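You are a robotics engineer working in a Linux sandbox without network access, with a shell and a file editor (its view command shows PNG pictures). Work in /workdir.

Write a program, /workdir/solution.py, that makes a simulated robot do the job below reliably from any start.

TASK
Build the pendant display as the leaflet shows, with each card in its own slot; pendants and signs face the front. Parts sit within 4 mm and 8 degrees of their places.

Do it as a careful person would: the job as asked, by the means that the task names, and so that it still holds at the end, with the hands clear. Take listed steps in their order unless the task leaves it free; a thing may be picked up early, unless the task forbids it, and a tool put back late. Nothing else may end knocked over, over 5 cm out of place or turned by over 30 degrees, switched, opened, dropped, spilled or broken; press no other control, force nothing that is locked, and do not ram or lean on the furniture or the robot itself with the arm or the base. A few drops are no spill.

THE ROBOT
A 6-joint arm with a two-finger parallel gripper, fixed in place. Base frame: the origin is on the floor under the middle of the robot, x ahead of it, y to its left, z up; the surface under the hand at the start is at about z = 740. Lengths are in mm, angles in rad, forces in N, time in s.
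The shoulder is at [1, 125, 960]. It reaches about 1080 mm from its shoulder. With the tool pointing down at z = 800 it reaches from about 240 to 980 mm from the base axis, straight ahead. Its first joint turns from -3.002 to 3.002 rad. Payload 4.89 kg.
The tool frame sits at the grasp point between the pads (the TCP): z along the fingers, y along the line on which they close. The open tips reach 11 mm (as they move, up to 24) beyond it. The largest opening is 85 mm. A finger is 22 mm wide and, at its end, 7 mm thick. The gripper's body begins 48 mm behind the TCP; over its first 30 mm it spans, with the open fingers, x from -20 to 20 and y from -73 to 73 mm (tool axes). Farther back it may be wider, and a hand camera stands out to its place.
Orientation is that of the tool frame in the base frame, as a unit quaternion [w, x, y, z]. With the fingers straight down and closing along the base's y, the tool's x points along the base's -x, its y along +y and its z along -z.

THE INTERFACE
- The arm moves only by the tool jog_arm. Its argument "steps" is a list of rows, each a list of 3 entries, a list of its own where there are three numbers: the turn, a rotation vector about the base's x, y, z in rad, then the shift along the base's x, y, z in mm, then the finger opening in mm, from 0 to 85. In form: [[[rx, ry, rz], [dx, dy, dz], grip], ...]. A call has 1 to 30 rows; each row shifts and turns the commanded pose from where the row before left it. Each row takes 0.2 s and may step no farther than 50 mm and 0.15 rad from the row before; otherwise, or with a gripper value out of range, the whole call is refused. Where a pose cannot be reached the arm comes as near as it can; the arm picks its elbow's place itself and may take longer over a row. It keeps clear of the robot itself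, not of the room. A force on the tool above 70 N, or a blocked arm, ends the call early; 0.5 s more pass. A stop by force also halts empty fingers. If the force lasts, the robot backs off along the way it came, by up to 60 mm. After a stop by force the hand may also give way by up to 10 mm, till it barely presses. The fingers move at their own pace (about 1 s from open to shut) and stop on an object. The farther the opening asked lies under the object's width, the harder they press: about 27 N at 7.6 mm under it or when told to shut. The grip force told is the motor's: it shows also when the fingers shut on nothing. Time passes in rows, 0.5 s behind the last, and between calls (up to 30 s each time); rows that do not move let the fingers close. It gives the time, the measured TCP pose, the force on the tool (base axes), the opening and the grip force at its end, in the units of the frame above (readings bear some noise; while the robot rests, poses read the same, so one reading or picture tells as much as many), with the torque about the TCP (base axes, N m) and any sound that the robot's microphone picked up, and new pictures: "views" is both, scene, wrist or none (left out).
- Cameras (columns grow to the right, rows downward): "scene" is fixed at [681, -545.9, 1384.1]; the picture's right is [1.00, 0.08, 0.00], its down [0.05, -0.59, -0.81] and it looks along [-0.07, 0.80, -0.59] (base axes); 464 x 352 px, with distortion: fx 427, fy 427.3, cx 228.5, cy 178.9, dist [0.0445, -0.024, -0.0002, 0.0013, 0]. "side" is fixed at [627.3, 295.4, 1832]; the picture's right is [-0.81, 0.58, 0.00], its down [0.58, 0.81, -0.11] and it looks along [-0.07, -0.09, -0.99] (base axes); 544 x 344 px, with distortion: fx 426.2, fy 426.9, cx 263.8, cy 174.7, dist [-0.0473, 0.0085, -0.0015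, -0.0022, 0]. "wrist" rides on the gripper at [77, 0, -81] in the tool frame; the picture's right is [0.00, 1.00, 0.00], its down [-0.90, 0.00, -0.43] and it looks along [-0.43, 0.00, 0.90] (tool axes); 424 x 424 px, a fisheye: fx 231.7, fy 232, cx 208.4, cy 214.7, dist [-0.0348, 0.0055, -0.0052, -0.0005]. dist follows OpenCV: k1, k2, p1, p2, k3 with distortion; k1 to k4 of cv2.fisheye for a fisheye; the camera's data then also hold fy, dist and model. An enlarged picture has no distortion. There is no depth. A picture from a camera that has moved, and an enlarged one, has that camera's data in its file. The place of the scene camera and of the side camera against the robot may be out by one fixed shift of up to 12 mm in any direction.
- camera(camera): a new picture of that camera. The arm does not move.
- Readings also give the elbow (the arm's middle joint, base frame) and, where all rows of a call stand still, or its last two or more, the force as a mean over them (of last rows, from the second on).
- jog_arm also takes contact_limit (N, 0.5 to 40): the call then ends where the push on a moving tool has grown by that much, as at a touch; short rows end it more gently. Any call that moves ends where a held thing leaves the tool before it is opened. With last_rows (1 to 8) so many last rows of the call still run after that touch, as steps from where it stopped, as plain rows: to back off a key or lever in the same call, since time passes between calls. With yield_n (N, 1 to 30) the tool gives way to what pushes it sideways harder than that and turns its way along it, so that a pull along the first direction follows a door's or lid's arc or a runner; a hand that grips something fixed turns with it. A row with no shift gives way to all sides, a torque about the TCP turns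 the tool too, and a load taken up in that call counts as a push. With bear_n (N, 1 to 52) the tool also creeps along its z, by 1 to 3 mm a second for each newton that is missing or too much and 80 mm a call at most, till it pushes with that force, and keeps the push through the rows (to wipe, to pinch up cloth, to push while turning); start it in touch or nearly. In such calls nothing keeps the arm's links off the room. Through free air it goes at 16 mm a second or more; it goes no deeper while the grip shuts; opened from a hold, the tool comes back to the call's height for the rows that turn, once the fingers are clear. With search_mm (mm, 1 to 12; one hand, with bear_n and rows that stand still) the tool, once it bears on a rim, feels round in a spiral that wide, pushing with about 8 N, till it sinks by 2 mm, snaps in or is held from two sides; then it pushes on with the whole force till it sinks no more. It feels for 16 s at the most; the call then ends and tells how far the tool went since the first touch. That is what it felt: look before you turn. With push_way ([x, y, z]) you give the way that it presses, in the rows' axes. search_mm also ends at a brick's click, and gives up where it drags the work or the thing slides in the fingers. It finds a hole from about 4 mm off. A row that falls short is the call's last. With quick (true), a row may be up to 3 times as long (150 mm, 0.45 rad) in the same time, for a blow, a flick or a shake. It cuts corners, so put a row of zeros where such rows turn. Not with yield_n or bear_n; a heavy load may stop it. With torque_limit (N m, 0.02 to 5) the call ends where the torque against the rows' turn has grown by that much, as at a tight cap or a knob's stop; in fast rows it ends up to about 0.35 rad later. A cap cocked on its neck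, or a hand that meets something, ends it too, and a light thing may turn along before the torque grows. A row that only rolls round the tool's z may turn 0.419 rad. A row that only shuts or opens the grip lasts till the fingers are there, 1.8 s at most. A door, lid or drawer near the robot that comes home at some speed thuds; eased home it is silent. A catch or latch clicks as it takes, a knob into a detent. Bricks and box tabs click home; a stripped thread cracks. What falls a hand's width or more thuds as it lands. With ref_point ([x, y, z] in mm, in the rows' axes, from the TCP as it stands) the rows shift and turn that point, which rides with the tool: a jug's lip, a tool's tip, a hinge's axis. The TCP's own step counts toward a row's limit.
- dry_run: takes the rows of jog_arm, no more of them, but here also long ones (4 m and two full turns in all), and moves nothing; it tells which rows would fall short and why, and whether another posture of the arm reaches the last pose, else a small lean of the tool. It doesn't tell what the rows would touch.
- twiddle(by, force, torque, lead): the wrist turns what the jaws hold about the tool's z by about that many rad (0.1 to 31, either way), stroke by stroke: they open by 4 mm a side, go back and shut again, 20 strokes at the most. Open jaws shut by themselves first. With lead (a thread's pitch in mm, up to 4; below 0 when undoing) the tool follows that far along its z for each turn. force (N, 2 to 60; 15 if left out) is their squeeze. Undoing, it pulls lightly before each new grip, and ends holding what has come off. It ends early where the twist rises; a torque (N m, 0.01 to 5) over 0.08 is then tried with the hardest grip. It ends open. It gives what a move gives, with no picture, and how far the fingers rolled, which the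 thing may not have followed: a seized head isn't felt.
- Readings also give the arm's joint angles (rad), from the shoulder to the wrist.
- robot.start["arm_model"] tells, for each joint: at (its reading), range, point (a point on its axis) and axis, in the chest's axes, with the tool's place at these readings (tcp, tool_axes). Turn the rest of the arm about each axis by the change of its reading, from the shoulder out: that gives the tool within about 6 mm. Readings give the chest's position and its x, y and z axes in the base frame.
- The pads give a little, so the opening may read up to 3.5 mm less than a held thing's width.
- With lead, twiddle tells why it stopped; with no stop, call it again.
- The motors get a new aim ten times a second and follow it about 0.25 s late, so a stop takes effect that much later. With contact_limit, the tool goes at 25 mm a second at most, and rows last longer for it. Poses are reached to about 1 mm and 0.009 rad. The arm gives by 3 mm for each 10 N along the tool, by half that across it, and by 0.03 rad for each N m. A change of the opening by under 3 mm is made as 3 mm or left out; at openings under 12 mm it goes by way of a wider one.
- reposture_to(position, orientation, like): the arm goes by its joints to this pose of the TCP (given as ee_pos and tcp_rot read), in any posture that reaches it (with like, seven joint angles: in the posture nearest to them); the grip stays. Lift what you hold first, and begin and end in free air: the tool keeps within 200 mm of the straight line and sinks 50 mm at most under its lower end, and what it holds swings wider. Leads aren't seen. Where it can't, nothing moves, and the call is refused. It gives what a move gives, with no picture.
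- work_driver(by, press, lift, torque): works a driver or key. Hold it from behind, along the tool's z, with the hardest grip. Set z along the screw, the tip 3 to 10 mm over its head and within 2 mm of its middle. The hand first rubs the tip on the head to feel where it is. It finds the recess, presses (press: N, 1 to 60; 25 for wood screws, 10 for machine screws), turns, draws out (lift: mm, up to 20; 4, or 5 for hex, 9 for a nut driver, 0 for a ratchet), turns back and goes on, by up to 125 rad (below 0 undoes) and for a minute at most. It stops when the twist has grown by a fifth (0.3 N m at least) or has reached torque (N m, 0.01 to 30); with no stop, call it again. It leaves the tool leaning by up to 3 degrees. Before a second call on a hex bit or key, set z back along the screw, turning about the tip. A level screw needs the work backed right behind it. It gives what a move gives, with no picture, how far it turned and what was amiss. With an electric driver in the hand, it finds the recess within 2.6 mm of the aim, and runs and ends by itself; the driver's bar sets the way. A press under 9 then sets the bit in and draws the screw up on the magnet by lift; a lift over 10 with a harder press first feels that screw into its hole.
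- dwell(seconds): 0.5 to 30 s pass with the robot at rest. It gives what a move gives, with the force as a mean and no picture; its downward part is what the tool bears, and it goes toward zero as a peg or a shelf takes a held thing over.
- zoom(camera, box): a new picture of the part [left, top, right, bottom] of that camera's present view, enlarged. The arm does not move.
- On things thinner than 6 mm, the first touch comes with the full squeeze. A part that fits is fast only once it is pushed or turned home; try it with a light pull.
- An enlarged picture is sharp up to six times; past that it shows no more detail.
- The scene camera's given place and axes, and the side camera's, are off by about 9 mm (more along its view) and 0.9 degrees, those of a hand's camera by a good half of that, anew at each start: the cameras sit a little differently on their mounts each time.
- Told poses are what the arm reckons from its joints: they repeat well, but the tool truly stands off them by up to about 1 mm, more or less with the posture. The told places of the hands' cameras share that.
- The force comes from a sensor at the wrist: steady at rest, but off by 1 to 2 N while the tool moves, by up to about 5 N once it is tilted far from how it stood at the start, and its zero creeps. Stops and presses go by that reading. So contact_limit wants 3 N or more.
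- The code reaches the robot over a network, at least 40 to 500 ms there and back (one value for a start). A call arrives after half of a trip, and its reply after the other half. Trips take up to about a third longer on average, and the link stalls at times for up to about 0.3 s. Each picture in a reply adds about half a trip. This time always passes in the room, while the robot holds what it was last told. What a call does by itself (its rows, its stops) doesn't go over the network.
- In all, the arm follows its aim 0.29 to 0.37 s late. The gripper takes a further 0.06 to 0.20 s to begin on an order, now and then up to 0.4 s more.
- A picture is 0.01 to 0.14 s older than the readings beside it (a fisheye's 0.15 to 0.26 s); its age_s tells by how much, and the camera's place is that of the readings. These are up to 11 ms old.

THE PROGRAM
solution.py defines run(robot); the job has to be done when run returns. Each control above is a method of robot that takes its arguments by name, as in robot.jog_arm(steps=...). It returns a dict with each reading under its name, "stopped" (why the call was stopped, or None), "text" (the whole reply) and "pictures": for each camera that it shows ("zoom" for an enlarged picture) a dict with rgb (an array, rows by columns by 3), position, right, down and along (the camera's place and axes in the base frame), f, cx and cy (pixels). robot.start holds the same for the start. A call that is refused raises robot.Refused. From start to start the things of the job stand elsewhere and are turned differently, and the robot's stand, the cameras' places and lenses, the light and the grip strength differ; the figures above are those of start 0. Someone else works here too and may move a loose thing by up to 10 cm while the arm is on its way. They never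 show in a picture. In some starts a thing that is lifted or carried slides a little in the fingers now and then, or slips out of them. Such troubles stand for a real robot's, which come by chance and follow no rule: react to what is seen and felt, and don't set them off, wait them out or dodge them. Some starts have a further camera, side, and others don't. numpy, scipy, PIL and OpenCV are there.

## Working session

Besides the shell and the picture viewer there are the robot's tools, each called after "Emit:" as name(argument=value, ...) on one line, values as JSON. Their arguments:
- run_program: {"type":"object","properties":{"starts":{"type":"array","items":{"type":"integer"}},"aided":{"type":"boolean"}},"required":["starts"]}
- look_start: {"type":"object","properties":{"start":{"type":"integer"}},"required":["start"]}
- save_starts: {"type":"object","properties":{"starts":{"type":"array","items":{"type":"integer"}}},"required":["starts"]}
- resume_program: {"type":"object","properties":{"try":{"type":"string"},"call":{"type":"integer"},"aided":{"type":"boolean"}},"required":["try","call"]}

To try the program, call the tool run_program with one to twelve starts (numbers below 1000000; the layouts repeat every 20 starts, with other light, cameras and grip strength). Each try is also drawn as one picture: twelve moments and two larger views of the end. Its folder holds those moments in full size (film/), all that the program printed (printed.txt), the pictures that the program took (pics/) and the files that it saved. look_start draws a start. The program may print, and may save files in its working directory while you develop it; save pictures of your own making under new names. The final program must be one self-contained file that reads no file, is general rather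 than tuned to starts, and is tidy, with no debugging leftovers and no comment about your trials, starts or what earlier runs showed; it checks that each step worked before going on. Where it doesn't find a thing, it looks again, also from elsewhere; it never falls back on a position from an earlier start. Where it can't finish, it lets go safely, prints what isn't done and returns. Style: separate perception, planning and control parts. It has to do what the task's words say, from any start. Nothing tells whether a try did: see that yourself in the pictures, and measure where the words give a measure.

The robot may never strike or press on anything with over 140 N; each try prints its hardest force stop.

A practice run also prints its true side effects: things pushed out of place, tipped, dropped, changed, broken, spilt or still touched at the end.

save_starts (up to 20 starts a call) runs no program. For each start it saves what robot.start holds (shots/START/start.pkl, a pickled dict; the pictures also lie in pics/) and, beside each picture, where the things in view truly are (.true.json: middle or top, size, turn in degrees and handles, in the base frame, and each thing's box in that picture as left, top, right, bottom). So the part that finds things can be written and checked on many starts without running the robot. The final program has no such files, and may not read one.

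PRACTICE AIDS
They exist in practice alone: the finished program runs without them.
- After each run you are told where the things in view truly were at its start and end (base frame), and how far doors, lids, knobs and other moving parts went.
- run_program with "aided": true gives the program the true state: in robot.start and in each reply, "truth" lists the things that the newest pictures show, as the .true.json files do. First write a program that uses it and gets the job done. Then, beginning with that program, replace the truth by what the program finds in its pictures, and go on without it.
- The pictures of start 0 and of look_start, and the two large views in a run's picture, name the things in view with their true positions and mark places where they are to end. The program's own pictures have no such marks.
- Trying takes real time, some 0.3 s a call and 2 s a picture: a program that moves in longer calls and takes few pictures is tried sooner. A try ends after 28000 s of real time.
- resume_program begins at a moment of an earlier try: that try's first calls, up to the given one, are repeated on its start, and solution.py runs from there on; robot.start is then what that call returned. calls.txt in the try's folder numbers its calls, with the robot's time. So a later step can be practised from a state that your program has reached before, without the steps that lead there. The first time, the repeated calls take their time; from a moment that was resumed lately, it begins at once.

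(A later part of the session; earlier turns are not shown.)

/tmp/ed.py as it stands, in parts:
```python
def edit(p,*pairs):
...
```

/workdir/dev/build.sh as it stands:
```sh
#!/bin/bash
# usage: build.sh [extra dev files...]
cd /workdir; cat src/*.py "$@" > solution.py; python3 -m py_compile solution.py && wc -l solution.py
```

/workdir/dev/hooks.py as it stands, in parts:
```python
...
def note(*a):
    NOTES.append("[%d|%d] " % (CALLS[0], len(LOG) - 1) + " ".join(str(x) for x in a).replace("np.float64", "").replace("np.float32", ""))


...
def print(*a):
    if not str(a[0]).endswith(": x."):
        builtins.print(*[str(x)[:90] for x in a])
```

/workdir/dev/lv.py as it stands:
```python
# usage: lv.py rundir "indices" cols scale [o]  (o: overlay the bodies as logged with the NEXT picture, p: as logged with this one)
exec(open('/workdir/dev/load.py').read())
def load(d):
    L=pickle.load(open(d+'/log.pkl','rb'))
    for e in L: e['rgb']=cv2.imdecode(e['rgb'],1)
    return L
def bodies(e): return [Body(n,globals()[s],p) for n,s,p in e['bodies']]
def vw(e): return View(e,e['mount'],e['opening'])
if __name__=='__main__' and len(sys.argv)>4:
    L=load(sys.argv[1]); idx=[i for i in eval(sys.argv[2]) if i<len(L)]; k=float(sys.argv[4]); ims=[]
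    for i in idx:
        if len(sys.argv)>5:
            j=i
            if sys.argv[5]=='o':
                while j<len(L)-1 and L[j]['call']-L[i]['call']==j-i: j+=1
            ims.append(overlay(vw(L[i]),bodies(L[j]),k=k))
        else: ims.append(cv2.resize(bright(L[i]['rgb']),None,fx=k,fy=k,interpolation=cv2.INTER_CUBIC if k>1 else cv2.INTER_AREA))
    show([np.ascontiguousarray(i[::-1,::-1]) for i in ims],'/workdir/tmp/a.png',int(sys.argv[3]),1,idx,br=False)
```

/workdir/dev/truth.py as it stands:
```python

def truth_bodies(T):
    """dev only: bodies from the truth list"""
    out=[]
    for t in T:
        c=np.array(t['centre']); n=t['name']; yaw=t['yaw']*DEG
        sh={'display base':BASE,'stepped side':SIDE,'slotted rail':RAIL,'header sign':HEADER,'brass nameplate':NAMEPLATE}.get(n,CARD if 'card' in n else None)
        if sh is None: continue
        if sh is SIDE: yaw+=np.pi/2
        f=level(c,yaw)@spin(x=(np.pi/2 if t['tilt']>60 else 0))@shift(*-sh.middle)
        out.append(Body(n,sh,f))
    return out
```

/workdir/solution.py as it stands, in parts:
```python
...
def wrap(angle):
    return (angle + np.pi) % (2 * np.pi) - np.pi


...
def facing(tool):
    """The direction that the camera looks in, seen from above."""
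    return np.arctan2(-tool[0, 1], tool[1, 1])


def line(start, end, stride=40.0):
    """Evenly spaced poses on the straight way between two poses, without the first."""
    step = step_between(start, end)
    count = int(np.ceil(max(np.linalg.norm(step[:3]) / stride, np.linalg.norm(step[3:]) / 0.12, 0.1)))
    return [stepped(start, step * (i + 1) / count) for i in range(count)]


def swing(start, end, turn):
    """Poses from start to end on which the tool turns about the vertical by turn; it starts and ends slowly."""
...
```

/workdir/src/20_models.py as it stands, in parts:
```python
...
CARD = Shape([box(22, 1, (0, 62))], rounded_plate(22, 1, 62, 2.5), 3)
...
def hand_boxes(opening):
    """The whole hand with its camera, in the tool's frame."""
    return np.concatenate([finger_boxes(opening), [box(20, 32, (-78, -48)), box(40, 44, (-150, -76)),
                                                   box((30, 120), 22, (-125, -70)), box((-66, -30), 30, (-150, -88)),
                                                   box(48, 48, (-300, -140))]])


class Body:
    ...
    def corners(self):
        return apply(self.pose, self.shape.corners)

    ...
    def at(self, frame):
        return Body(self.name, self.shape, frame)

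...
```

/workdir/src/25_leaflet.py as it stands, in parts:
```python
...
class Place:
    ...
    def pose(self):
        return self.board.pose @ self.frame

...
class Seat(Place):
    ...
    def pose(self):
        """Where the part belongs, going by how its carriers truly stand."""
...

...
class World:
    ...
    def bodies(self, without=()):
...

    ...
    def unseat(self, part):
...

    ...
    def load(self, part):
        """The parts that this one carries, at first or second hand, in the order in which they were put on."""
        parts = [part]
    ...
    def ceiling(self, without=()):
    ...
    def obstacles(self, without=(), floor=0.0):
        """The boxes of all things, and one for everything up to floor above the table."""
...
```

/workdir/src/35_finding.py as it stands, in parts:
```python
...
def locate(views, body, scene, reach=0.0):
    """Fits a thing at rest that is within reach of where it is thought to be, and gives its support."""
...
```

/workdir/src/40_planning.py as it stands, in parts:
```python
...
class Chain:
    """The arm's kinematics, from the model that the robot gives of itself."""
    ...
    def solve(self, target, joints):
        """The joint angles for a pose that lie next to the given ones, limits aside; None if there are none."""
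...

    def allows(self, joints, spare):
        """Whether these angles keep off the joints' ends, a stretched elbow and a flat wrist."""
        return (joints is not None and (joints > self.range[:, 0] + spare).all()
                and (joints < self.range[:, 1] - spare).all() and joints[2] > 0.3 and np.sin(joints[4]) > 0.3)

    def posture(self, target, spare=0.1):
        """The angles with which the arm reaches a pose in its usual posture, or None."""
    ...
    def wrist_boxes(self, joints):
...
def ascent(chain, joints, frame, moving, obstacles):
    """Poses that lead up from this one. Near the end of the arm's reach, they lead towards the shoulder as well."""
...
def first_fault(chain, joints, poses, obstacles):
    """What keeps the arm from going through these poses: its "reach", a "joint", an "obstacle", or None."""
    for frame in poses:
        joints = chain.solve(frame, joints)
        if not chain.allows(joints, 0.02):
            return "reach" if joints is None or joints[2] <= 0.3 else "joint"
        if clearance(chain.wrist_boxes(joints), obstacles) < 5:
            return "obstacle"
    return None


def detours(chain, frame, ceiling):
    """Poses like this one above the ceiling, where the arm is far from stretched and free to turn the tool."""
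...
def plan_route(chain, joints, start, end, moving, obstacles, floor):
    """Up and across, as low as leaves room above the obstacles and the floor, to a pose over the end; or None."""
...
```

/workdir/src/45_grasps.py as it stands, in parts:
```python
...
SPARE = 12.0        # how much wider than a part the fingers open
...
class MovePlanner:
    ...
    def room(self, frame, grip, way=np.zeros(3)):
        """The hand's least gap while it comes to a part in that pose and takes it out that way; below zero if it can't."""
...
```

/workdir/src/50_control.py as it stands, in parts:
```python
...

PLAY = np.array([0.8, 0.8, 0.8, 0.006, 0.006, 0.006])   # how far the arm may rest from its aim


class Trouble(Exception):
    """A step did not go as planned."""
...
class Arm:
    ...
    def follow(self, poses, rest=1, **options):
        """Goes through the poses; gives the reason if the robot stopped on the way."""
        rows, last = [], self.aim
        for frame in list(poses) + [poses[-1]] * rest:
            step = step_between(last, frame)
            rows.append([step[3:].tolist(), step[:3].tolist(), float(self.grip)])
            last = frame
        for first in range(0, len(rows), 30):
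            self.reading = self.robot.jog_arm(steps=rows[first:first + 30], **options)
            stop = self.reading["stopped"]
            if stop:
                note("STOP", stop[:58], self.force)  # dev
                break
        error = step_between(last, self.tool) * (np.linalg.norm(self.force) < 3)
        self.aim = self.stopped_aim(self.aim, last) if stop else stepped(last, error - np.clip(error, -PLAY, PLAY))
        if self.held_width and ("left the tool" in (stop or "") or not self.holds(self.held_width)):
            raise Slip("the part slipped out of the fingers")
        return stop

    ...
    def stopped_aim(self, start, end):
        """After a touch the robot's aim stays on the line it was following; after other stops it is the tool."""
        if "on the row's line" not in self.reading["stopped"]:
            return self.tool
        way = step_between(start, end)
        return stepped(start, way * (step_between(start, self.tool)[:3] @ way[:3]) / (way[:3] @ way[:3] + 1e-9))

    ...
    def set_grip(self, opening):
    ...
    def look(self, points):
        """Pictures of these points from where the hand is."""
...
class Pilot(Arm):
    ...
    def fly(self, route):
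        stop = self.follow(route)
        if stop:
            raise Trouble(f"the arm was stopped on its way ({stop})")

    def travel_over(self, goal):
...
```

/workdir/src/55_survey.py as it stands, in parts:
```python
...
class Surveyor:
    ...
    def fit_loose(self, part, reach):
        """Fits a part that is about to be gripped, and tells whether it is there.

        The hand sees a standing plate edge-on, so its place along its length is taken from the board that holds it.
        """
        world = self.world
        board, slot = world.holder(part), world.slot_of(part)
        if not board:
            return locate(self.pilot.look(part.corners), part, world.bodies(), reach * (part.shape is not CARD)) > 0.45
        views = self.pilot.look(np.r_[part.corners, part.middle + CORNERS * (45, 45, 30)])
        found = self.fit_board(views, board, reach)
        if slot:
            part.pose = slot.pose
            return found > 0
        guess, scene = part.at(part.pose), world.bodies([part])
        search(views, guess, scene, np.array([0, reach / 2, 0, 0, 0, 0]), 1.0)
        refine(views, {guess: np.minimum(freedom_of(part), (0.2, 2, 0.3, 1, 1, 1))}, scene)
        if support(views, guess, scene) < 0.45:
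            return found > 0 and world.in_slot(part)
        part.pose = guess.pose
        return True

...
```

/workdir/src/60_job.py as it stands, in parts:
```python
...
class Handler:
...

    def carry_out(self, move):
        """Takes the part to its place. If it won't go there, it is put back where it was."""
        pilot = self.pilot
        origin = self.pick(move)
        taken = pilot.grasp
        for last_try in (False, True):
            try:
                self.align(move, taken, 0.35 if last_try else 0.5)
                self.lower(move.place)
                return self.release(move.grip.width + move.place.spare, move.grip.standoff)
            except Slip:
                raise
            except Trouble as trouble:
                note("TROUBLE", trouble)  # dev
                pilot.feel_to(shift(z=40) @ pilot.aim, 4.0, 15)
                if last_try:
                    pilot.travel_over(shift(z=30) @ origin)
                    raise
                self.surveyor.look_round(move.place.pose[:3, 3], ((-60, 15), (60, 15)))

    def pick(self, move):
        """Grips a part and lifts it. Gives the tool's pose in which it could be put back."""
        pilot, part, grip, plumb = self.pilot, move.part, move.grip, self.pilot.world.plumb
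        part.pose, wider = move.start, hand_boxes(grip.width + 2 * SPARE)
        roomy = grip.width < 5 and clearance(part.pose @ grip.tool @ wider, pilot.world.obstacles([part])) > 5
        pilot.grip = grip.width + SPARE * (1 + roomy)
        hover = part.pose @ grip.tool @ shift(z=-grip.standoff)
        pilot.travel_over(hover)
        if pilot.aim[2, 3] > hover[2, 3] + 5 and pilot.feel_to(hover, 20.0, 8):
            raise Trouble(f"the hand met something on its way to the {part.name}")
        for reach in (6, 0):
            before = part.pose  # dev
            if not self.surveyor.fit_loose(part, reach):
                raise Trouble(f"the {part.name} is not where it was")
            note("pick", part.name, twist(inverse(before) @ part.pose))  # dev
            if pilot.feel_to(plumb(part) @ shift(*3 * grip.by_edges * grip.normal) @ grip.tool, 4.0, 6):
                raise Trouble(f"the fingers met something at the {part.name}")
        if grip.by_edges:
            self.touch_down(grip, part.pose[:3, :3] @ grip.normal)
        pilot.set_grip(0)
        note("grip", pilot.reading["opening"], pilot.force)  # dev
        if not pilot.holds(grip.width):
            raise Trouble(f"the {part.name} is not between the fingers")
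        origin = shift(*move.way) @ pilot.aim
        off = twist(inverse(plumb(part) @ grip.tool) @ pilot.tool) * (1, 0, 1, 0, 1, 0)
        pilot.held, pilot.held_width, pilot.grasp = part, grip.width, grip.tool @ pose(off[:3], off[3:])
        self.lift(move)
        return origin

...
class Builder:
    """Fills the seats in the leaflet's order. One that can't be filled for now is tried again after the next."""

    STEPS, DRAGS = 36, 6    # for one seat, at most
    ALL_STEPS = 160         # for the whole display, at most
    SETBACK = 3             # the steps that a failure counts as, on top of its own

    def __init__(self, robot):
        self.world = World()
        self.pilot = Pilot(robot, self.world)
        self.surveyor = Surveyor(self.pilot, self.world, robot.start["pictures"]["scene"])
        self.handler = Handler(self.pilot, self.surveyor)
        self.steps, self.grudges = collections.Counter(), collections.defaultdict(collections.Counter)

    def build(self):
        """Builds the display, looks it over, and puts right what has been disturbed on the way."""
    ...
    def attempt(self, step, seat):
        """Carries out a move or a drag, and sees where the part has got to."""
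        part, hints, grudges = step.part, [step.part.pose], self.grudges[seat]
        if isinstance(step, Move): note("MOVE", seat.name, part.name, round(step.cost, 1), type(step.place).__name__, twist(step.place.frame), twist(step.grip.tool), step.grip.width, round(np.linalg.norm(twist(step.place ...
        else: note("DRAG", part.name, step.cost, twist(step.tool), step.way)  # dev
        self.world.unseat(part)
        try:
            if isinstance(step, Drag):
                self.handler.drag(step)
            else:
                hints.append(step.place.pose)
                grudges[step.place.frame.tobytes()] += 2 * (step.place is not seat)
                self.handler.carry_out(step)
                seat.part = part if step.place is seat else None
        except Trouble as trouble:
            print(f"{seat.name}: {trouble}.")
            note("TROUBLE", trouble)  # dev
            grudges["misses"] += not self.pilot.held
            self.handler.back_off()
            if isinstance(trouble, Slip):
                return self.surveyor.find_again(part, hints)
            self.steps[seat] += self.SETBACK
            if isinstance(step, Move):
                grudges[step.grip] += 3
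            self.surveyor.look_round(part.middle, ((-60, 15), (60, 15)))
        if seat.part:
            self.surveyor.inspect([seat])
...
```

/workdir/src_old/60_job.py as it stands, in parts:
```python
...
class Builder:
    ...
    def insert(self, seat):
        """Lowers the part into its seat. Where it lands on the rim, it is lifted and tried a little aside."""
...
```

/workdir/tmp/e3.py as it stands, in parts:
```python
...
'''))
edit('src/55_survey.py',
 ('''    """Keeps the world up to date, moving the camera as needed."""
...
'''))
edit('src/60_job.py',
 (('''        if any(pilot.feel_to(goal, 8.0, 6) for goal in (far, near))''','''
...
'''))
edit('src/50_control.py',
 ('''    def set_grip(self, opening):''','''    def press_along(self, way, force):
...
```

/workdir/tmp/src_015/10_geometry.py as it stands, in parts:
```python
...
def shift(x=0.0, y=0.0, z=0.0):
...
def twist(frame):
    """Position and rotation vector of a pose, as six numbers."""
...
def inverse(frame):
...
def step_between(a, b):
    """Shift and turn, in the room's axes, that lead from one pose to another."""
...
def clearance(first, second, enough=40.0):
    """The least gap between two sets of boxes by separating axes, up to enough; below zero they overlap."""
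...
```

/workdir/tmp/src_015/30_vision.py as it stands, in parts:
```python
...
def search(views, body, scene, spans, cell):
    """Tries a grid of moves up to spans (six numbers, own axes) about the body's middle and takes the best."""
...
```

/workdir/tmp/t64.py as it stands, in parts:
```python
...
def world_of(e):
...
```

```bash
cd /workdir; cat tmp/t90.py | head -30; cat dev/load.py; cat > tmp/t100.py <<'E'
exec(open('/workdir/tmp/t94.py').read().split("if __name__=='__main__':\n  for d,i")[0])
d='runs/027_start104'
L=pickle.load(open(d+'/log.pkl','rb')); e=dict(L[479]); e['rgb']=cv2.imdecode(e['rgb'],1); w=world_of(e); v=vw(e); t=v.tool
chain=Chain(pickle.load(open('shots/4/start.pkl','rb')))
print(twist(t)); 
for b in w.parts:
    if b.name in('header','rail'): print(b.name,b.middle,b.pose[2,:3], b.corners[:,2].max())
aim=t@shift(z=-60)
j=chain.posture(aim,0.02); print(j, chain.range)
obst=w.obstacles([],25); hand=hand_boxes(36)
print('hand',clearance(aim@hand,obst),'wrist',clearance(chain.wrist_boxes(j),obst))
asc=ascent(chain,j,aim,hand,obst); print(len(asc),asc[-1][:3,3])
print([round(clearance(a@hand,obst)) for a in asc])
print([round(clearance(chain.wrist_boxes(chain.posture(a,0.0)),obst)) for a in asc if chain.posture(a,0.0) is not None])
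for g in detours(chain,aim,w.ceiling()):
    print(g[:3,3], chain.posture(g,0.02) is not None, plan_route(chain,j,aim,g,hand,obst,w.table+100) is not None)
E
python3 tmp/t100.py
```

```text
exec(open('/workdir/tmp/t64.py').read().split("if __name__=='__main__':\n  rng")[0])
import os
class P: pass
def seated(w):
    for _ in range(3):
        for p in w.loose: any(s.takes(p) for s in w.seats if s.ready and s.kind==p.name)
def surv(w,held):
    s=Surveyor.__new__(Surveyor); s.world=w; s.pilot=P(); s.pilot.held=held; return s
if __name__=='__main__':
  for d in sys.argv[1:]:
    L=pickle.load(open(d+'/log.pkl','rb')); ks=[i for i,e in enumerate(L) if e['held']=='nameplate']
    if not ks: continue
    k=ks[0]
    for i in (k,k+1): L[i]['rgb']=cv2.imdecode(L[i]['rgb'],1)
    out=[]
    for dx in (-2,-1,0,1,2):
        w=world_of(L[k]); seated(w); p=[p for p in w.parts if p.name=='nameplate'][0]; s=surv(w,p)
        ref=[b for b in bodies(L[k+1]) if b.name=='base'][0].pose
        m=w.base.pose@shift(dx)@inverse(w.base.pose)
        for b in [w.base]+w.riders(w.base,[p]): b.pose=m@b.pose
        v=vw(L[k]); p.pose=v.tool@inverse(L[k]['grasp']); f=s.fit_board([v],w.base,5); a=twist(inverse(ref)@w.base.pose)[0]
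        v=vw(L[k+1]); p.pose=v.tool@inverse(L[k+1]['grasp']); f2=s.fit_board([v],w.base,0)
        out.append('%.1f/%.1f'%(a,twist(inverse(ref)@w.base.pose)[0]))
    print(d[5:],out,'%.2f %.2f'%(f,f2),flush=True)
import glob,pickle,sys
sys.path.insert(0,'/workdir/dev')
for _f in sorted(glob.glob('/workdir/src/*.py')): exec(compile(open(_f).read(),_f,'exec'))
from show import show, bright
np.set_printoptions(precision=3,suppress=True,linewidth=170)
def overlay(view,bodies,scene=(),k=2,match=True):
    im=cv2.resize(bright(view.rgb),None,fx=k,fy=k,interpolation=cv2.INTER_CUBIC)
    for b in bodies:
        t=Trace(view,b,list(scene)+list(bodies))
        if not len(t.points): continue
        t.linearise(); t.match(0.3)
        for p,o,s,sp in zip(t.pixels,t.offsets,t.strength,t.spread):
            ok=abs(o)<sp and s>0.3
            cv2.circle(im,tuple(int(round(((c+0.5)*k-0.5)*16)) for c in p),18,(0,255,0) if ok else (255,0,255),-1,cv2.LINE_AA,4)
    return im
def rect(view,T,ax,ay,org,xr,yr,res,grid=10):
    xs=np.arange(xr[0],xr[1],res); ys=np.arange(yr[1],yr[0],-res)
    P=np.array(org)+xs[None,:,None]*np.array(ax)+ys[:,None,None]*np.array(ay)
    uv=view.project(apply(T,P)).astype(np.float32)
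    im=cv2.remap(bright(view.rgb),uv[...,0],uv[...,1],cv2.INTER_CUBIC)
    if grid:
        for x in range(int(np.ceil(xr[0]/grid))*grid,int(xr[1]),grid):
            c=min(int(round((x-xr[0])/res)),len(xs)-1); im[::4,c]=(0,0,255); cv2.putText(im,str(x),(c+2,10),0,0.35,(0,0,255),1)
        for y in range(int(np.ceil(yr[0]/grid))*grid,int(yr[1]),grid):
            c=min(int(round((yr[1]-y)/res)),len(ys)-1); im[c,::4]=(0,0,255); cv2.putText(im,str(y),(2,c-2),0,0.35,(0,0,255),1)
    return im
exec(open('/workdir/dev/truth.py').read())
import time,json
def truth(k):
    T=[]
    for f in glob.glob('/workdir/shots/%s/pics/*.true.json'%(int(k)%20)):
        j=json.load(open(f)); j=j if isinstance(j,list) else j.get('things',j)
        T+=[t for t in j if t['centre'] not in [u['centre'] for u in T]]
    return truth_bodies(T)
[242.844 327.325 863.006   2.859   1.197  -0.097]
header [314.061 270.26  889.142] [ 0.999  0.035 -0.006] 1031.3090084559299
rail [475.314 152.044 780.604] [-0.  0.  1.] 789.6058219517995
rail [497.217 180.615 802.604] [-0.  0.  1.] 811.6051405047692
rail [267.755 381.392 767.809] [ 0.001 -0.003  1.   ] 777.0486209254348
None [[-2.967  2.967]
 [-1.658  1.955]
 [ 0.035  2.862]
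 [-1.152  4.765]
 [-2.967  2.967]
 [-3.054  3.054]]Traceback (most recent call last):
  File "/workdir/tmp/t100.py", line 11, in <module>
    print('hand',clearance(aim@hand,obst),'wrist',clearance(chain.wrist_boxes(j),obst))
                                                            ~~~~~~~~~~~~~~~~~^^^
  File "/workdir/src/40_planning.py", line 57, in wrist_boxes
    return np.array([shift(*point) @ box(58, 58, 62) for point in self.forward(joints)[1][3:5]])
                                                                  ~~~~~~~~~~~~^^^^^^^^
  File "/workdir/src/40_planning.py", line 21, in forward
    for point, axis, angle in zip(self.points, self.axes, joints - self.zero):
                                                          ~~~~~~~^~~~~~~~~~~
TypeError: unsupported operand type(s) for -: 'NoneType' and 'float'
```

```bash
cd /workdir; cat > tmp/t100.py <<'E'
exec(open('/workdir/tmp/t94.py').read().split("if __name__=='__main__':\n  for d,i")[0])
d='runs/027_start104'
L=pickle.load(open(d+'/log.pkl','rb')); e=dict(L[479]); e['rgb']=cv2.imdecode(e['rgb'],1); w=world_of(e); v=vw(e); t=v.tool
st=pickle.load(open('shots/104/start.pkl','rb')) if os.path.exists('shots/104') else None
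chain=Chain(st); print(chain.points[0])
aim=t@shift(z=-60)
j=chain.posture(aim,0.02); print(j, chain.posture(t,0.02))
obst=w.obstacles([],25); hand=hand_boxes(36)
print('hand',clearance(aim@hand,obst),'wrist',clearance(chain.wrist_boxes(j),obst))
asc=ascent(chain,j,aim,hand,obst); print(len(asc),asc[-1][:3,3])
print([round(clearance(a@hand,obst)) for a in asc])
jj=j; out=[]
for a in asc:
    jj=chain.solve(a,jj); out.append((round(clearance(chain.wrist_boxes(jj),obst)),chain.allows(jj,0.02)))
print(out,jj)
for g in detours(chain,aim,w.ceiling()):
    print(g[:3,3], chain.posture(g,0.02) is not None, plan_route(chain,j,aim,g,hand,obst,w.table+100) is not None)
E
```

```text
(no output)
```

Emit:
save_starts(starts=[104])

```text
shots/104: start.pkl, pics/000_scene.true.json, pics/000_wrist.true.json, pics/000_side.true.json
```

```bash
cd /workdir; python3 tmp/t100.py
```

```text
[ 60.1   0.1 960.3]
None NoneTraceback (most recent call last):
  File "/workdir/tmp/t100.py", line 9, in <module>
    print('hand',clearance(aim@hand,obst),'wrist',clearance(chain.wrist_boxes(j),obst))
                                                            ~~~~~~~~~~~~~~~~~^^^
  File "/workdir/src/40_planning.py", line 57, in wrist_boxes
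    return np.array([shift(*point) @ box(58, 58, 62) for point in self.forward(joints)[1][3:5]])
                                                                  ~~~~~~~~~~~~^^^^^^^^
  File "/workdir/src/40_planning.py", line 21, in forward
    for point, axis, angle in zip(self.points, self.axes, joints - self.zero):
                                                          ~~~~~~~^~~~~~~~~~~
TypeError: unsupported operand type(s) for -: 'NoneType' and 'float'
```

```bash
cd /workdir; cat > tmp/t101.py <<'E'
exec(open('/workdir/tmp/t94.py').read().split("if __name__=='__main__':\n  for d,i")[0])
d='runs/027_start104'
L=pickle.load(open(d+'/log.pkl','rb'))
st=pickle.load(open('shots/104/start.pkl','rb')); chain=Chain(st); print(chain.zero, chain.range.T)
chain.allows=lambda j,s: j is not None
for i in (476,477,478,479):
    e=dict(L[i]); e['rgb']=cv2.imdecode(e['rgb'],1); w=world_of(e); v=vw(e); t=v.tool
    print(i,twist(t),chain.posture(t), e['opening'])
    r=[b for b in w.parts if b.name=='rail'][-1]; print(twist(r.pose), twist(inverse(r.pose)@t))
E
python3 tmp/t101.py; python3 dev/lv.py runs/027_start104 "[476,477,478,479]" 4 0.8 o
```

```text
[-0.832  0.09   1.673  1.762  1.571 -0.832] [[-2.967 -1.658  0.035 -1.152 -2.967 -3.054]
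 [ 2.967  1.955  2.862  4.765  2.967  3.054]]
476 [ 285.687  302.453 1071.213    0.484    2.356   -0.185] [ 1.004 -0.281  2.203  2.073  2.303  1.35 ] 69.9
[267.138 382.054 758.484   0.003   0.002  -0.   ] [ 18.078 -78.543 313.024   0.482   2.354  -0.188]
477 [ 285.687  302.453 1071.213    0.484    2.356   -0.185] [ 1.004 -0.281  2.203  2.073  2.303  1.35 ] 69.9
[267.138 382.054 758.484   0.003   0.002  -0.   ] [ 18.078 -78.543 313.024   0.482   2.354  -0.188]
478 [223.541 347.615 938.792   2.351   1.432  -0.124] [0.975 0.003 2.099 1.853 1.882 3.062] 35.9
[267.068 383.146 758.581   0.003  -0.005   3.138] [ 43.698  35.07  180.26   -1.562   2.556   0.592]
479 [242.844 327.325 863.006   2.859   1.197  -0.097] [ 0.71  -0.025  2.37   2.273  1.59   3.059] 35.9
[267.742 381.422 758.809   0.002  -0.005   3.139] [ 24.926  53.809 104.34   -1.192   2.838   0.069]
```

View /workdir/tmp/a.png

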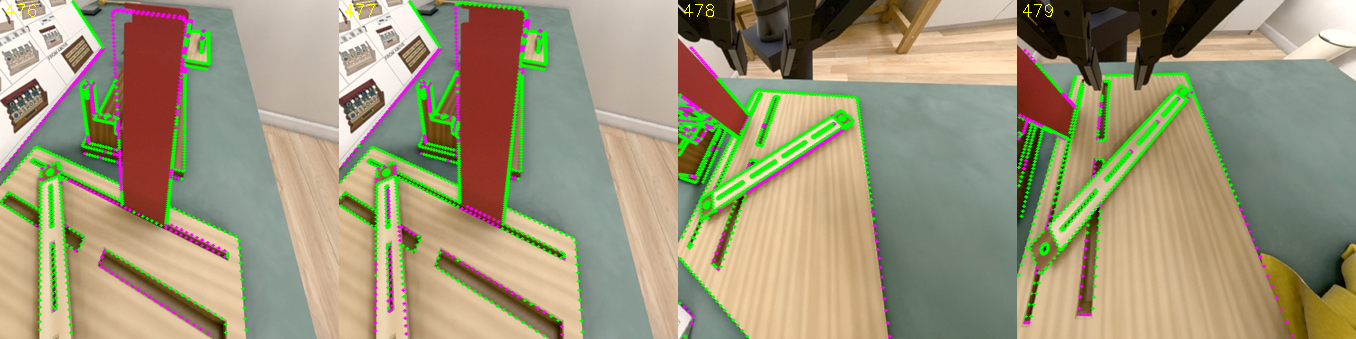

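```bash
cd /workdir; cat > tmp/t101.py <<'E'
exec(open('/workdir/tmp/t94.py').read().split("if __name__=='__main__':\n  for d,i")[0])
d='runs/027_start104'
L=pickle.load(open(d+'/log.pkl','rb'))
st=pickle.load(open('shots/104/start.pkl','rb')); chain=Chain(st)
e=dict(L[477]); e['rgb']=cv2.imdecode(e['rgb'],1); t=vw(e).tool; j=chain.posture(t,0.02)
e=dict(L[478]); e['rgb']=cv2.imdecode(e['rgb'],1); w=world_of(e)
r=[b for b in w.parts if b.name=='rail'][-1]
goal=r.pose@pose((90,0,28.931),(0,np.pi,0))@shift(z=-58)
print(chain.posture(goal))
for floor in (w.ceiling(), w.table+25):
    route=plan_route(chain,j,t,goal,hand_boxes(36),w.obstacles([],25),floor)
    if route:
        jj=j
        for f in route:
            jj=chain.solve(f,jj); print(twist(f),jj)
        break
E
python3 tmp/t101.py
```

```text
[ 0.931  0.05   2.382  2.433  1.568 -2.207]
[ 285.687  302.453 1086.213    0.484    2.356   -0.185] [ 1.004 -0.296  2.172  2.028  2.303  1.35 ]
[ 285.535  302.566 1086.212    0.478    2.358   -0.182] [ 1.003 -0.297  2.174  2.033  2.301  1.343]
[ 285.089  302.898 1086.21     0.461    2.364   -0.175] [ 1.002 -0.302  2.179  2.046  2.296  1.323]
[ 284.363  303.438 1086.206    0.434    2.373   -0.163] [ 1.    -0.311  2.188  2.067  2.286  1.29 ]
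[ 283.368  304.178 1086.201    0.396    2.385   -0.147] [ 0.997 -0.322  2.2    2.095  2.273  1.246]
[ 282.12   305.106 1086.195    0.349    2.4     -0.127] [ 0.992 -0.336  2.214  2.128  2.255  1.19 ]
[ 280.631  306.214 1086.187    0.291    2.417   -0.104] [ 0.985 -0.353  2.23   2.165  2.231  1.125]
[ 278.915  307.491 1086.178    0.224    2.434   -0.078] [ 0.975 -0.372  2.247  2.203  2.201  1.05 ]
[ 276.985  308.927 1086.168    0.148    2.452   -0.049] [ 0.962 -0.394  2.264  2.241  2.164  0.967]
[ 274.854  310.512 1086.157    0.063    2.47    -0.018] [ 0.946 -0.417  2.281  2.276  2.12   0.878]
[ 272.536  312.236 1086.145   -0.031    2.487    0.014] [ 0.925 -0.441  2.297  2.307  2.068  0.782]
[ 270.044  314.09  1086.132   -0.133    2.501    0.047] [ 0.897 -0.467  2.311  2.325  2.006  0.682]
[ 267.391  316.063 1086.119   -0.243    2.512    0.081] [ 0.866 -0.494  2.323  2.339  1.94   0.577]
[ 264.592  318.146 1086.104   -0.36     2.52     0.114] [ 0.831 -0.52   2.333  2.343  1.867  0.466]
[ 261.658  320.328 1086.089   -0.485    2.522    0.147] [ 0.793 -0.544  2.339  2.336  1.791  0.352]
[ 258.605  322.6   1086.074   -0.616    2.519    0.179] [ 0.753 -0.566  2.341  2.318  1.713  0.233]
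[ 255.444  324.951 1086.057   -0.753    2.509    0.209] [ 0.712 -0.584  2.339  2.289  1.635  0.111]
[ 252.19   327.372 1086.041   -0.894    2.491    0.237] [ 0.673 -0.596  2.333  2.252  1.562 -0.014]
[ 248.855  329.853 1086.024   -1.04     2.466    0.263] [ 0.638 -0.603  2.322  2.206  1.494 -0.141]
[ 245.454  332.383 1086.006   -1.188    2.431    0.285] [ 0.609 -0.603  2.307  2.155  1.436 -0.269]
[ 241.999  334.953 1085.988   -1.339    2.388    0.304] [ 0.587 -0.596  2.288  2.101  1.388 -0.397]
[ 238.504  337.553 1085.97    -1.49     2.334    0.319] [ 0.573 -0.583  2.266  2.045  1.35  -0.523]
[ 234.982  340.173 1085.952   -1.64     2.27     0.33 ] [ 0.566 -0.565  2.241  1.99   1.323 -0.646]
[ 231.447  342.803 1085.934   -1.789    2.197    0.338] [ 0.564 -0.545  2.215  1.937  1.303 -0.766]
[ 227.912  345.433 1085.916   -1.934    2.113    0.341] [ 0.571 -0.519  2.187  1.888  1.295 -0.881]
[ 224.39   348.053 1085.898   -2.074    2.02     0.339] [ 0.583 -0.493  2.158  1.842  1.294 -0.99 ]
[ 220.895  350.653 1085.88    -2.208    1.918    0.334] [ 0.6   -0.465  2.13   1.802  1.3   -1.093]
[ 217.44   353.223 1085.862   -2.336    1.808    0.325] [ 0.62  -0.439  2.103  1.767  1.311 -1.192]
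[ 214.039  355.753 1085.845   -2.455    1.691    0.312] [ 0.642 -0.413  2.078  1.736  1.326 -1.285]
[ 210.704  358.234 1085.827   -2.564    1.568    0.297] [ 0.666 -0.389  2.054  1.71   1.343 -1.373]
[ 207.45   360.655 1085.811   -2.664    1.44     0.278] [ 0.691 -0.368  2.032  1.689  1.363 -1.457]
[ 204.289  363.006 1085.794   -2.753    1.309    0.257] [ 0.716 -0.348  2.014  1.673  1.383 -1.537]
[ 201.235  365.278 1085.779   -2.832    1.178    0.235] [ 0.741 -0.331  1.997  1.66   1.404 -1.613]
[ 198.302  367.46  1085.764   -2.9      1.046    0.211] [ 0.766 -0.317  1.983  1.651  1.425 -1.685]
[ 195.502  369.542 1085.749   -2.958    0.916    0.187] [ 0.789 -0.305  1.972  1.646  1.445 -1.753]
[ 192.85   371.516 1085.736   -3.005    0.79     0.163] [ 0.811 -0.295  1.963  1.644  1.465 -1.818]
[ 190.358  373.369 1085.723   -3.044    0.669    0.139] [ 0.831 -0.287  1.956  1.644  1.483 -1.879]
[ 188.04   375.094 1085.711   -3.074    0.555    0.116] [ 0.85  -0.281  1.952  1.646  1.499 -1.935]
[ 185.909  376.679 1085.7     -3.096    0.448    0.094] [ 0.867 -0.276  1.949  1.65   1.514 -1.988]
[ 183.979  378.115 1085.69    -3.113    0.351    0.074] [ 0.882 -0.273  1.947  1.654  1.527 -2.036]
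[ 182.262  379.392 1085.681   -3.124    0.264    0.056] [ 0.895 -0.271  1.946  1.66   1.538 -2.079]
[ 180.773  380.5   1085.674   -3.131    0.188    0.04 ] [ 0.906 -0.27   1.946  1.665  1.547 -2.116]
[ 179.525  381.428 1085.667   -3.135    0.124    0.027] [ 0.915 -0.269  1.947  1.67   1.554 -2.148]
[ 178.531  382.168 1085.662   -3.137    0.073    0.017] [ 0.922 -0.269  1.947  1.675  1.56  -2.173]
[ 177.804  382.708 1085.658   -3.138    0.036    0.009] [ 0.927 -0.269  1.948  1.678  1.564 -2.192]
[ 177.359  383.04  1085.656   -3.138    0.013    0.004] [ 0.93  -0.269  1.948  1.68   1.567 -2.203]
[ 177.207  383.153 1085.655   -3.138    0.005    0.003] [ 0.931 -0.269  1.948  1.681  1.568 -2.207]
```

```bash
cd /workdir; cat >> tmp/t101.py <<'E'
print('----')
near=wrap(facing(goal)-facing(t)); print(near)
for h in (1086,1101,1131,1200):
    a=t.copy(); a[2,3]=h; b=goal.copy(); b[2,3]=h
    jj=j; out=[]
    for f in line(t,a)+swing(a,b,near):
        jj=chain.solve(f,jj)
        if jj is None: out.append(None); break
        out.append(jj)
    print(h); print(np.array([o for o in out if o is not None])[::3])
E
python3 tmp/t101.py | sed -n '/----/,$p'; grep -n "def plan_route" -A32 runs/027_start104/solution.py | diff - <(grep -n "def plan_route" -A32 solution.py) | head; cat dev/inject.py
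```

```text
----
-2.7412422880623986
1086
[[ 1.004 -0.296  2.173  2.029  2.303  1.35 ]
 [ 1.007 -0.279  2.142  1.966  2.297  1.422]
 [ 1.01  -0.234  2.063  1.808  2.267  1.606]
 [ 1.    -0.172  1.956  1.622  2.194  1.846]
 [ 0.972 -0.112  1.851  1.466  2.079  2.096]
 [ 0.928 -0.075  1.778  1.369  1.937  2.34 ]
 [ 0.881 -0.073  1.751  1.337  1.792  2.586]
 [ 0.841 -0.106  1.771  1.363  1.664  2.846]
 [ 0.822 -0.159  1.82   1.43   1.572  3.125]
 [ 0.83  -0.212  1.875  1.516  1.526  3.415]
 [ 0.86  -0.249  1.916  1.595  1.522  3.69 ]
 [ 0.898 -0.265  1.939  1.649  1.542  3.912]
 [ 0.925 -0.269  1.947  1.676  1.563  4.048]]
1101
[[ 1.004 -0.307  2.14   1.985  2.303  1.35 ]
 [ 1.007 -0.29   2.11   1.923  2.297  1.422]
 [ 1.01  -0.244  2.03   1.766  2.267  1.606]
 [ 1.    -0.179  1.923  1.581  2.194  1.846]
 [ 0.972 -0.117  1.817  1.426  2.079  2.096]
 [ 0.928 -0.079  1.743  1.33   1.937  2.34 ]
 [ 0.881 -0.077  1.716  1.298  1.792  2.586]
 [ 0.841 -0.109  1.735  1.324  1.664  2.846]
 [ 0.822 -0.162  1.784  1.391  1.572  3.125]
 [ 0.83  -0.215  1.838  1.477  1.526  3.415]
 [ 0.86  -0.252  1.88   1.556  1.522  3.69 ]
 [ 0.898 -0.268  1.902  1.61   1.542  3.912]
 [ 0.925 -0.272  1.91   1.636  1.563  4.048]]
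1131
[[ 1.004 -0.307  2.14   1.985  2.303  1.35 ]
 [ 1.005 -0.317  2.06   1.872  2.301  1.383]
 [ 1.01  -0.277  1.994  1.743  2.281  1.536]
 [ 1.005 -0.213  1.891  1.562  2.224  1.764]
 [ 0.983 -0.144  1.78   1.394  2.121  2.013]
 [ 0.944 -0.093  1.691  1.278  1.986  2.259]
 [ 0.896 -0.076  1.645  1.225  1.84   2.503]
 [ 0.853 -0.096  1.649  1.233  1.704  2.757]
 [ 0.826 -0.144  1.69   1.289  1.598  3.03 ]
 [ 0.824 -0.199  1.745  1.371  1.536  3.319]
 [ 0.848 -0.243  1.793  1.455  1.52   3.602]
 [ 0.885 -0.266  1.822  1.518  1.535  3.846]
 [ 0.918 -0.274  1.834  1.553  1.557  4.014]
 [ 0.931 -0.274  1.836  1.564  1.568  4.076]]
1200
[[ 1.004 -0.309  2.135  1.978  2.303  1.35 ]
 [ 1.004 -0.34   1.907  1.718  2.303  1.35 ]
 [ 1.007 -0.32   1.875  1.658  2.297  1.422]
 [ 1.01  -0.265  1.792  1.506  2.267  1.606]
 [ 1.    -0.19   1.678  1.326  2.194  1.846]
 [ 0.972 -0.118  1.565  1.173  2.079  2.096]
 [ 0.928 -0.071  1.483  1.078  1.937  2.34 ]
 [ 0.881 -0.063  1.45   1.046  1.792  2.586]
 [ 0.841 -0.092  1.467  1.072  1.664  2.846]
 [ 0.822 -0.145  1.516  1.14   1.572  3.125]
 [ 0.83  -0.198  1.571  1.227  1.526  3.415]
 [ 0.86  -0.236  1.615  1.306  1.522  3.69 ]
 [ 0.898 -0.254  1.638  1.361  1.542  3.912]
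 [ 0.925 -0.258  1.647  1.387  1.563  4.048]]


# ---------------------------------------------------------------- dev: injected slips
CHANCE = {"side": 0.5, "rail": 0.4, "header": 1.0, "nameplate": 1.0, "card": 0.15}
LATE = 0.2
_fly = Pilot.fly
_rng = []
_seen = set()


def fly(self, route):
    if not _rng:
        _rng.append(np.random.default_rng(int(self.wide.rgb.sum())))
    rng, part = _rng[0], self.held
    if part and id(part) not in _seen:
        _seen.add(id(part))
        if rng.random() < CHANCE.get(part.name.split()[-1], 0):
            n = min(max(int(rng.uniform(0.75, 1.1) * len(route)), 1), len(route)) if rng.random() < LATE else min(int(rng.integers(4, 16)), len(route))
            rows, last, wide = [], self.aim, min(self.held_width + 25.0, 85)
            for i, f in enumerate(route[:n]):
                st = step_between(last, f); last = f
                rows.append([st[3:].tolist(), st[:3].tolist(), 0.0 if i < n - 2 else wide])
            rows += [[[0, 0, 0], [0, 0, 0], wide]] * 2
            for i in range(0, len(rows), 30):
                self.reading = self.robot.jog_arm(steps=rows[i:i + 30])
            self.aim = self.tool
            self.reading = self.robot.jog_arm(steps=[[[0, 0, 0], [0, 0, 0], wide]] * 2)
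            note("DROP", part.name, list(twist(self.tool @ inverse(self.grasp)).round(3)), n, len(route))
            raise Slip("x")
    _fly(self, route)


Pilot.fly = fly
```

```bash
cd /workdir; grep -n "STOP" runs/027_start*/notes.txt | grep -v "changed by as\|left the tool" | cut -c1-200; grep -h "STOP" runs/027_start*/notes.txt | sed 's/.*STOP//; s/row [0-9]*//' | cut -c1-45 | sort | uniq -c
```

```text
runs/027_start102/notes.txt:325:[515|193] STOP stopped in row 2: the force on the tool passed its limit a [-1.  -2.6  7. ]
    461  stopped in : the force on the tool changed b
      1  stopped in : the force on the tool passed it
      7  stopped in : the held thing left the tool; t
```

```bash
cd /workdir; sed -n 305,332p runs/027_start102/notes.txt | cut -c1-200; python3 dev/lv.py runs/027_start102 "[190,191,192,193]" 4 0.8 o
```

```text
[479|180] rack 0.77 [-0.781 -0.025  0.754 -0.    -0.    -0.001]
[479|180] pick black bar card [-0.407  0.103  0.811  0.002  0.    -0.011]
[481|181] rack 0.79 [ 0.038  0.035  0.256 -0.    -0.     0.001]
[481|181] pick black bar card [ 0.003 -0.025  0.256 -0.    -0.     0.001]
[483|181] grip 2.0 [0.1 1.  1.4]
[486|181] DROP black bar card [(755.283), (29.222), (917.829), (0.006), (-0.006), (-1.533)] 13 21
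[486|181] TROUBLE x
[500|189] base 0.8 [-0.035  0.605 -1.379 -0.    -0.    -0.001]
[500|189] rack 0.92 [ 0.601 -0.289 -0.927 -0.    -0.     0.   ]
[500|189] hunt [((2.41), [758.0, 49.0, 753.0]), ((2.4), [758.0, 49.0, 753.0]), ((2.38), [758.0, 49.0, 753.0])]
[505|191] examine black bar card [(0.88)] [ 0.233 -0.429 -0.044  0.03  -0.     0.004]
[505|191] orient -0.0 -0.016 [-0.1  0.9 -0.4]
[505|191] orient -0.713 0.008 [ 0.1 -0.9 -0.4]
[505|191] orient -0.0 0.016 [0.1 0.9 0.4]
[505|191] orient -0.734 -0.008 [-0.1 -0.9  0.4]
[505|191] MOVE black bar card black bar card 4.3 Place [ -0.    -31.     19.      0.      2.221   2.221] [ 0.    23.259 37.8    1.337  1.337 -1.122] 44 0.0
[509|192] pick black bar card [-0.093 -0.712  0.147  0.002 -0.003  0.   ]
[511|193] pick black bar card [ 0.035  0.084 -0.051  0.     0.001  0.001]
[513|193] STOP stopped in row 11: the force on the tool changed by as muc [-0.1  0.6  1.8]
[513|193] touch 774.780687811859 774.8707136842261 [-0.1  0.6  1.8]
[515|193] STOP stopped in row 2: the force on the tool passed its limit a [-1.  -2.6  7. ]
[515|193] grip 6.1 [-1.  -2.6  7. ]
[515|193] TROUBLE the black bar card is not between the fingers
[522|195] base 0.81 [ 0.31  -0.15   0.456 -0.     0.     0.   ]
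[527|197] examine black bar card [(0.58)] [-14.817   4.578  -2.364   0.205  -0.001   0.018]
[527|197] orient -0.69 0.01 [ 0.1 -1.  -0.2]
[527|197] orient -0.0 -0.03 [-0.1  1.  -0.2]
[527|197] orient -0.71 -0.01 [-0.1 -1.   0.2]
```

View /workdir/tmp/a.png

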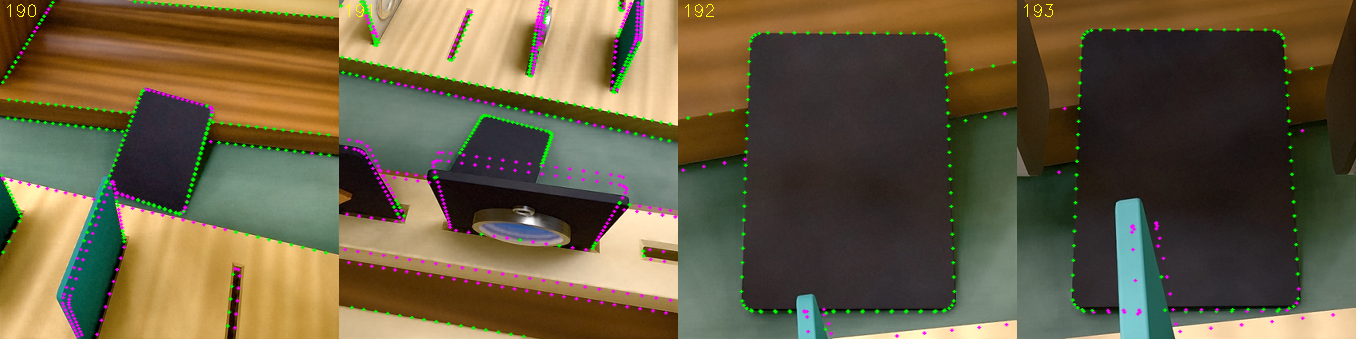

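```bash
cd /workdir; cp -r src bak_src_027; cat dev/ed.py; cat > tmp/e1.py <<'E'
import sys; sys.path.insert(0,'dev')
from ed import edit
edit('src/40_planning.py',
("""    def allows(self, joints, spare):
        \"\"\"Whether these angles keep off the joints' ends, a stretched elbow and a flat wrist.\"\"\"
        return (joints is not None and (joints > self.range[:, 0] + spare).all()
                and (joints < self.range[:, 1] - spare).all() and joints[2] > 0.3 and np.sin(joints[4]) > 0.3)
""","""    def room(self, joints):
        \"\"\"How far each of these angles is from its joint's ends.\"\"\"
        return np.minimum(joints - self.range[:, 0], self.range[:, 1] - joints)

    def allows(self, joints, spare):
        \"\"\"Whether these angles keep off the joints' ends, a stretched elbow and a flat wrist.\"\"\"
        return joints is not None and (self.room(joints) > spare).all() and joints[2] > 0.3 and np.sin(joints[4]) > 0.3
"""),
("""    for frame in poses:
        joints = chain.solve(frame, joints)
        if not chain.allows(joints, 0.02):
""","""    spare = np.minimum(chain.room(joints) - 0.03, 0.02)
    for frame in poses:
        joints = chain.solve(frame, joints)
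        if not chain.allows(joints, spare):
"""))
edit('src/50_control.py',
("""PLAY = np.array([0.8, 0.8, 0.8, 0.006, 0.006, 0.006])   # how far the arm may rest from its aim
""","""PLAY = np.array([0.8, 0.8, 0.8, 0.006, 0.006, 0.006])   # how far the arm may rest from its aim
GIVE = np.array([25, 25, 25, 0.15, 0.15, 0.15])         # farther off than this, it has not followed
SHORT = "it fell short"
"""),
("""        rows, last = [], self.aim
        for frame in list(poses) + [poses[-1]] * rest:
            step = step_between(last, frame)
            rows.append([step[3:].tolist(), step[:3].tolist(), float(self.grip)])
            last = frame
        for first in range(0, len(rows), 30):
            self.reading = self.robot.jog_arm(steps=rows[first:first + 30], **options)
            stop = self.reading["stopped"]
            if stop:
""","""        poses, last = [self.aim, *poses] + [poses[-1]] * rest, poses[-1]
        rows = [[step[3:].tolist(), step[:3].tolist(), float(self.grip)] for step in map(step_between, poses, poses[1:])]
        for first in range(0, len(rows), 30):
            self.reading = self.robot.jog_arm(steps=rows[first:first + 30], **options)
            missed = (np.abs(step_between(poses[:first + 31][-1], self.tool)) > GIVE).any()
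            stop = self.reading["stopped"] or (SHORT if missed else None)
            if stop:
                if stop == SHORT: note("SHORT", self.joints, self.reading["text"])  # dev
"""),
("""        if "on the row's line" not in self.reading["stopped"]:""","""        if "on the row's line" not in (self.reading["stopped"] or ""):"""),
("""        stop = self.follow(route)
        if stop:
            raise Trouble(f"the arm was stopped on its way ({stop})")
""","""        \"\"\"Follows a route, and tells whether the arm got through; it won't go where it would come near itself.\"\"\"
        stop = self.follow(route)
        if stop not in (None, SHORT):
            raise Trouble(f"the arm was stopped on its way ({stop})")
        return not stop
"""),
("""            if route:
                return self.fly(route)
""","""            if route and self.fly(route):
                return
"""),
("""            if route:
                self.fly(route + line(route[-1], goal))
                return True
""","""            if route and self.fly(route + line(route[-1], goal)):
                return True
"""))
edit('src/55_survey.py',
("""        if not board:
            return locate(self.pilot.look(part.corners), part, world.bodies(), reach * (part.shape is not CARD)) > 0.45
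""","""        guess, scene = part.at(part.pose), world.bodies([part])
        if not board:
            found = locate(self.pilot.look(part.corners), guess, scene, reach * (part.shape is not CARD)) > 0.45
            part.pose = guess.pose if found else part.pose
            return found
"""),
("""        guess, scene = part.at(part.pose), world.bodies([part])
        search(views, guess, scene, np.array([0, reach / 2""","""        guess.pose = part.pose
        search(views, guess, scene, np.array([0, reach / 2"""))
edit('src/60_job.py',
("""    def carry_out(self, move):
        \"\"\"Takes the part to its place. If it won't go there, it is put back where it was.\"\"\"
        pilot = self.pilot
        origin = self.pick(move)
""","""    def carry_out(self, move, sure):
        \"\"\"Takes the part to its place. If it won't go there, it is put back where it was.\"\"\"
        pilot = self.pilot
        origin = self.pick(move, sure)
"""),
("""    def pick(self, move):
        \"\"\"Grips a part and lifts it. Gives the tool's pose in which it could be put back.\"\"\"
""","""    def pick(self, move, sure):
        \"\"\"Grips a part and lifts it. Gives the tool's pose in which it could be put back.

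        sure means that the part has just been examined, so that it need not show from where the hand comes.
        \"\"\"
"""),
("if not self.surveyor.fit_loose(part, reach):","if not self.surveyor.fit_loose(part, reach) and not sure:"),
("        pilot.set_grip(0)\n","        pilot.set_grip(grip.width - SPARE if grip.by_edges else 0)\n"),
("STEPS, DRAGS = 36, 6 ","STEPS, DRAGS = 50, 6 "),
("ALL_STEPS = 160 ","ALL_STEPS = 220 "),
("self.handler.carry_out(step)","self.handler.carry_out(step, sure)"),
("""        self.world.unseat(part)
        try:
""","""        sure, self.missed = part is self.missed, None
        self.world.unseat(part)
        try:
"""),
("""            grudges["misses"] += not self.pilot.held
""","""            if not self.pilot.held:
                self.missed = part
                grudges["misses"] += 1
"""),
("""collections.defaultdict(collections.Counter)
""","""collections.defaultdict(collections.Counter)
        self.missed = None
"""))
E
python3 tmp/e1.py; sed -i 's/^    _fly(self, route)/    return _fly(self, route)/' dev/inject.py; dev/build.sh dev/hooks.py; cat dev/mix.py dev/mkresume.py; grep -n "pilot.grip\b\|self.grip\b" src/*.py
```

```text
def edit(p,*pairs):
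    s=open(p).read()
    for a,b in pairs:
        if isinstance(a,tuple):
            i=s.index(a[0]); j=s.index(a[1],i) if a[1] else len(s); s=s[:i]+b+s[j:]
        else:
            assert a in s,(p,a); s=s.replace(a,b)
    open(p,'w').write(s)
2622 solution.py

CHANCE.update(side=0.25, rail=0.25, card=0.25, header=0.7, nameplate=1)
LATE = 0.6
# usage: mkresume.py rundir call  -> dev/resume.py (state as logged with the first picture after that call)
import sys,pickle,numpy as np
d,call=sys.argv[1],int(sys.argv[2])
L=pickle.load(open(d+'/log.pkl','rb')); e=[x for x in L if x['call']>call][0]
k=int(d.split('start')[1])%20
s=pickle.load(open('/workdir/shots/%d/start.pkl'%k,'rb'))
tl=lambda v: {a:tl(b) for a,b in v.items()} if isinstance(v,dict) else np.asarray(v).tolist()
st=dict(arm_model={a:tl(s['arm_model'][a]) for a in('at','range','point','axis','tcp','tool_axes')},scene={a:tl(s['pictures']['scene'][a]) for a in('position','along')},
  mount=e['mount'].tolist(),bodies=[(n,sh,p.tolist()) for n,sh,p in e['bodies']])
st['chest position']=tl(s['chest position']); st['chest axes']=tl(s['chest axes'])
open('/workdir/dev/resume.py','w').write('''

# ---------------------------------------------------------------- dev: resume
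STATE = %r
_run2 = run


def _survey(self):
    w = self.world
    self.pilot.mount = np.array(STATE["mount"])
    for n, s, p in STATE["bodies"]:
        if n in ("base", "tray", "rack", "leaflet"):
            getattr(w, n).pose = np.array(p)
        else:
            w.parts.append(Body(n, globals()[s], np.array(p)))
    w.table = w.base.pose[2, 3]
    for _ in range(3):
        for p in w.loose:
            any(s.takes(p) for s in w.seats if s.ready and s.kind == p.name)
    for p in w.loose:
        if p.shape in PLATES and p.slope < 1:
            w.put(p, p.pose, False)
    note("resumed", len(w.built))


Surveyor.survey = _survey


def run(robot):
    r = robot.dwell(seconds=0.5)
    r = dict(r, pictures=robot.camera(camera="wrist")["pictures"])
    start = dict(r, arm_model=STATE["arm_model"], pictures={"wrist": r["pictures"]["wrist"], "scene": STATE["scene"]})
    start["chest position"], start["chest axes"] = STATE["chest position"], STATE["chest axes"]

    class R:
        Refused = robot.Refused

        def __getattr__(self, name):
            return getattr(robot, name)
    x = R()
    x.start = start
    _run2(x)
'''%st)
src/50_control.py:26:        self.grip = min(robot.start["opening"], 85.0)
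src/50_control.py:57:        rows = [[step[3:].tolist(), step[:3].tolist(), float(self.grip)] for step in map(step_between, poses, poses[1:])]
src/50_control.py:94:        self.grip = opening
src/50_control.py:132:        hand = hand_boxes(max(self.grip, self.opening))
src/60_job.py:46:        pilot.grip = grip.width + SPARE * (1 + roomy)
src/60_job.py:151:        self.release(max(pilot.opening + SPARE, pilot.grip), HOVER + 15)
src/60_job.py:156:        pilot.grip = 0.0
```

```bash
cd /workdir; sed -i "s|^k=int(d.split('start')\[1\])%20|import os\nk=int(d.split('start')[1]); k=k if os.path.exists('/workdir/shots/%d'%k) else k%20|" dev/mkresume.py; python3 dev/mkresume.py runs/027_start104 1398; dev/build.sh dev/hooks.py dev/resume.py
```

```text
2664 solution.py
```

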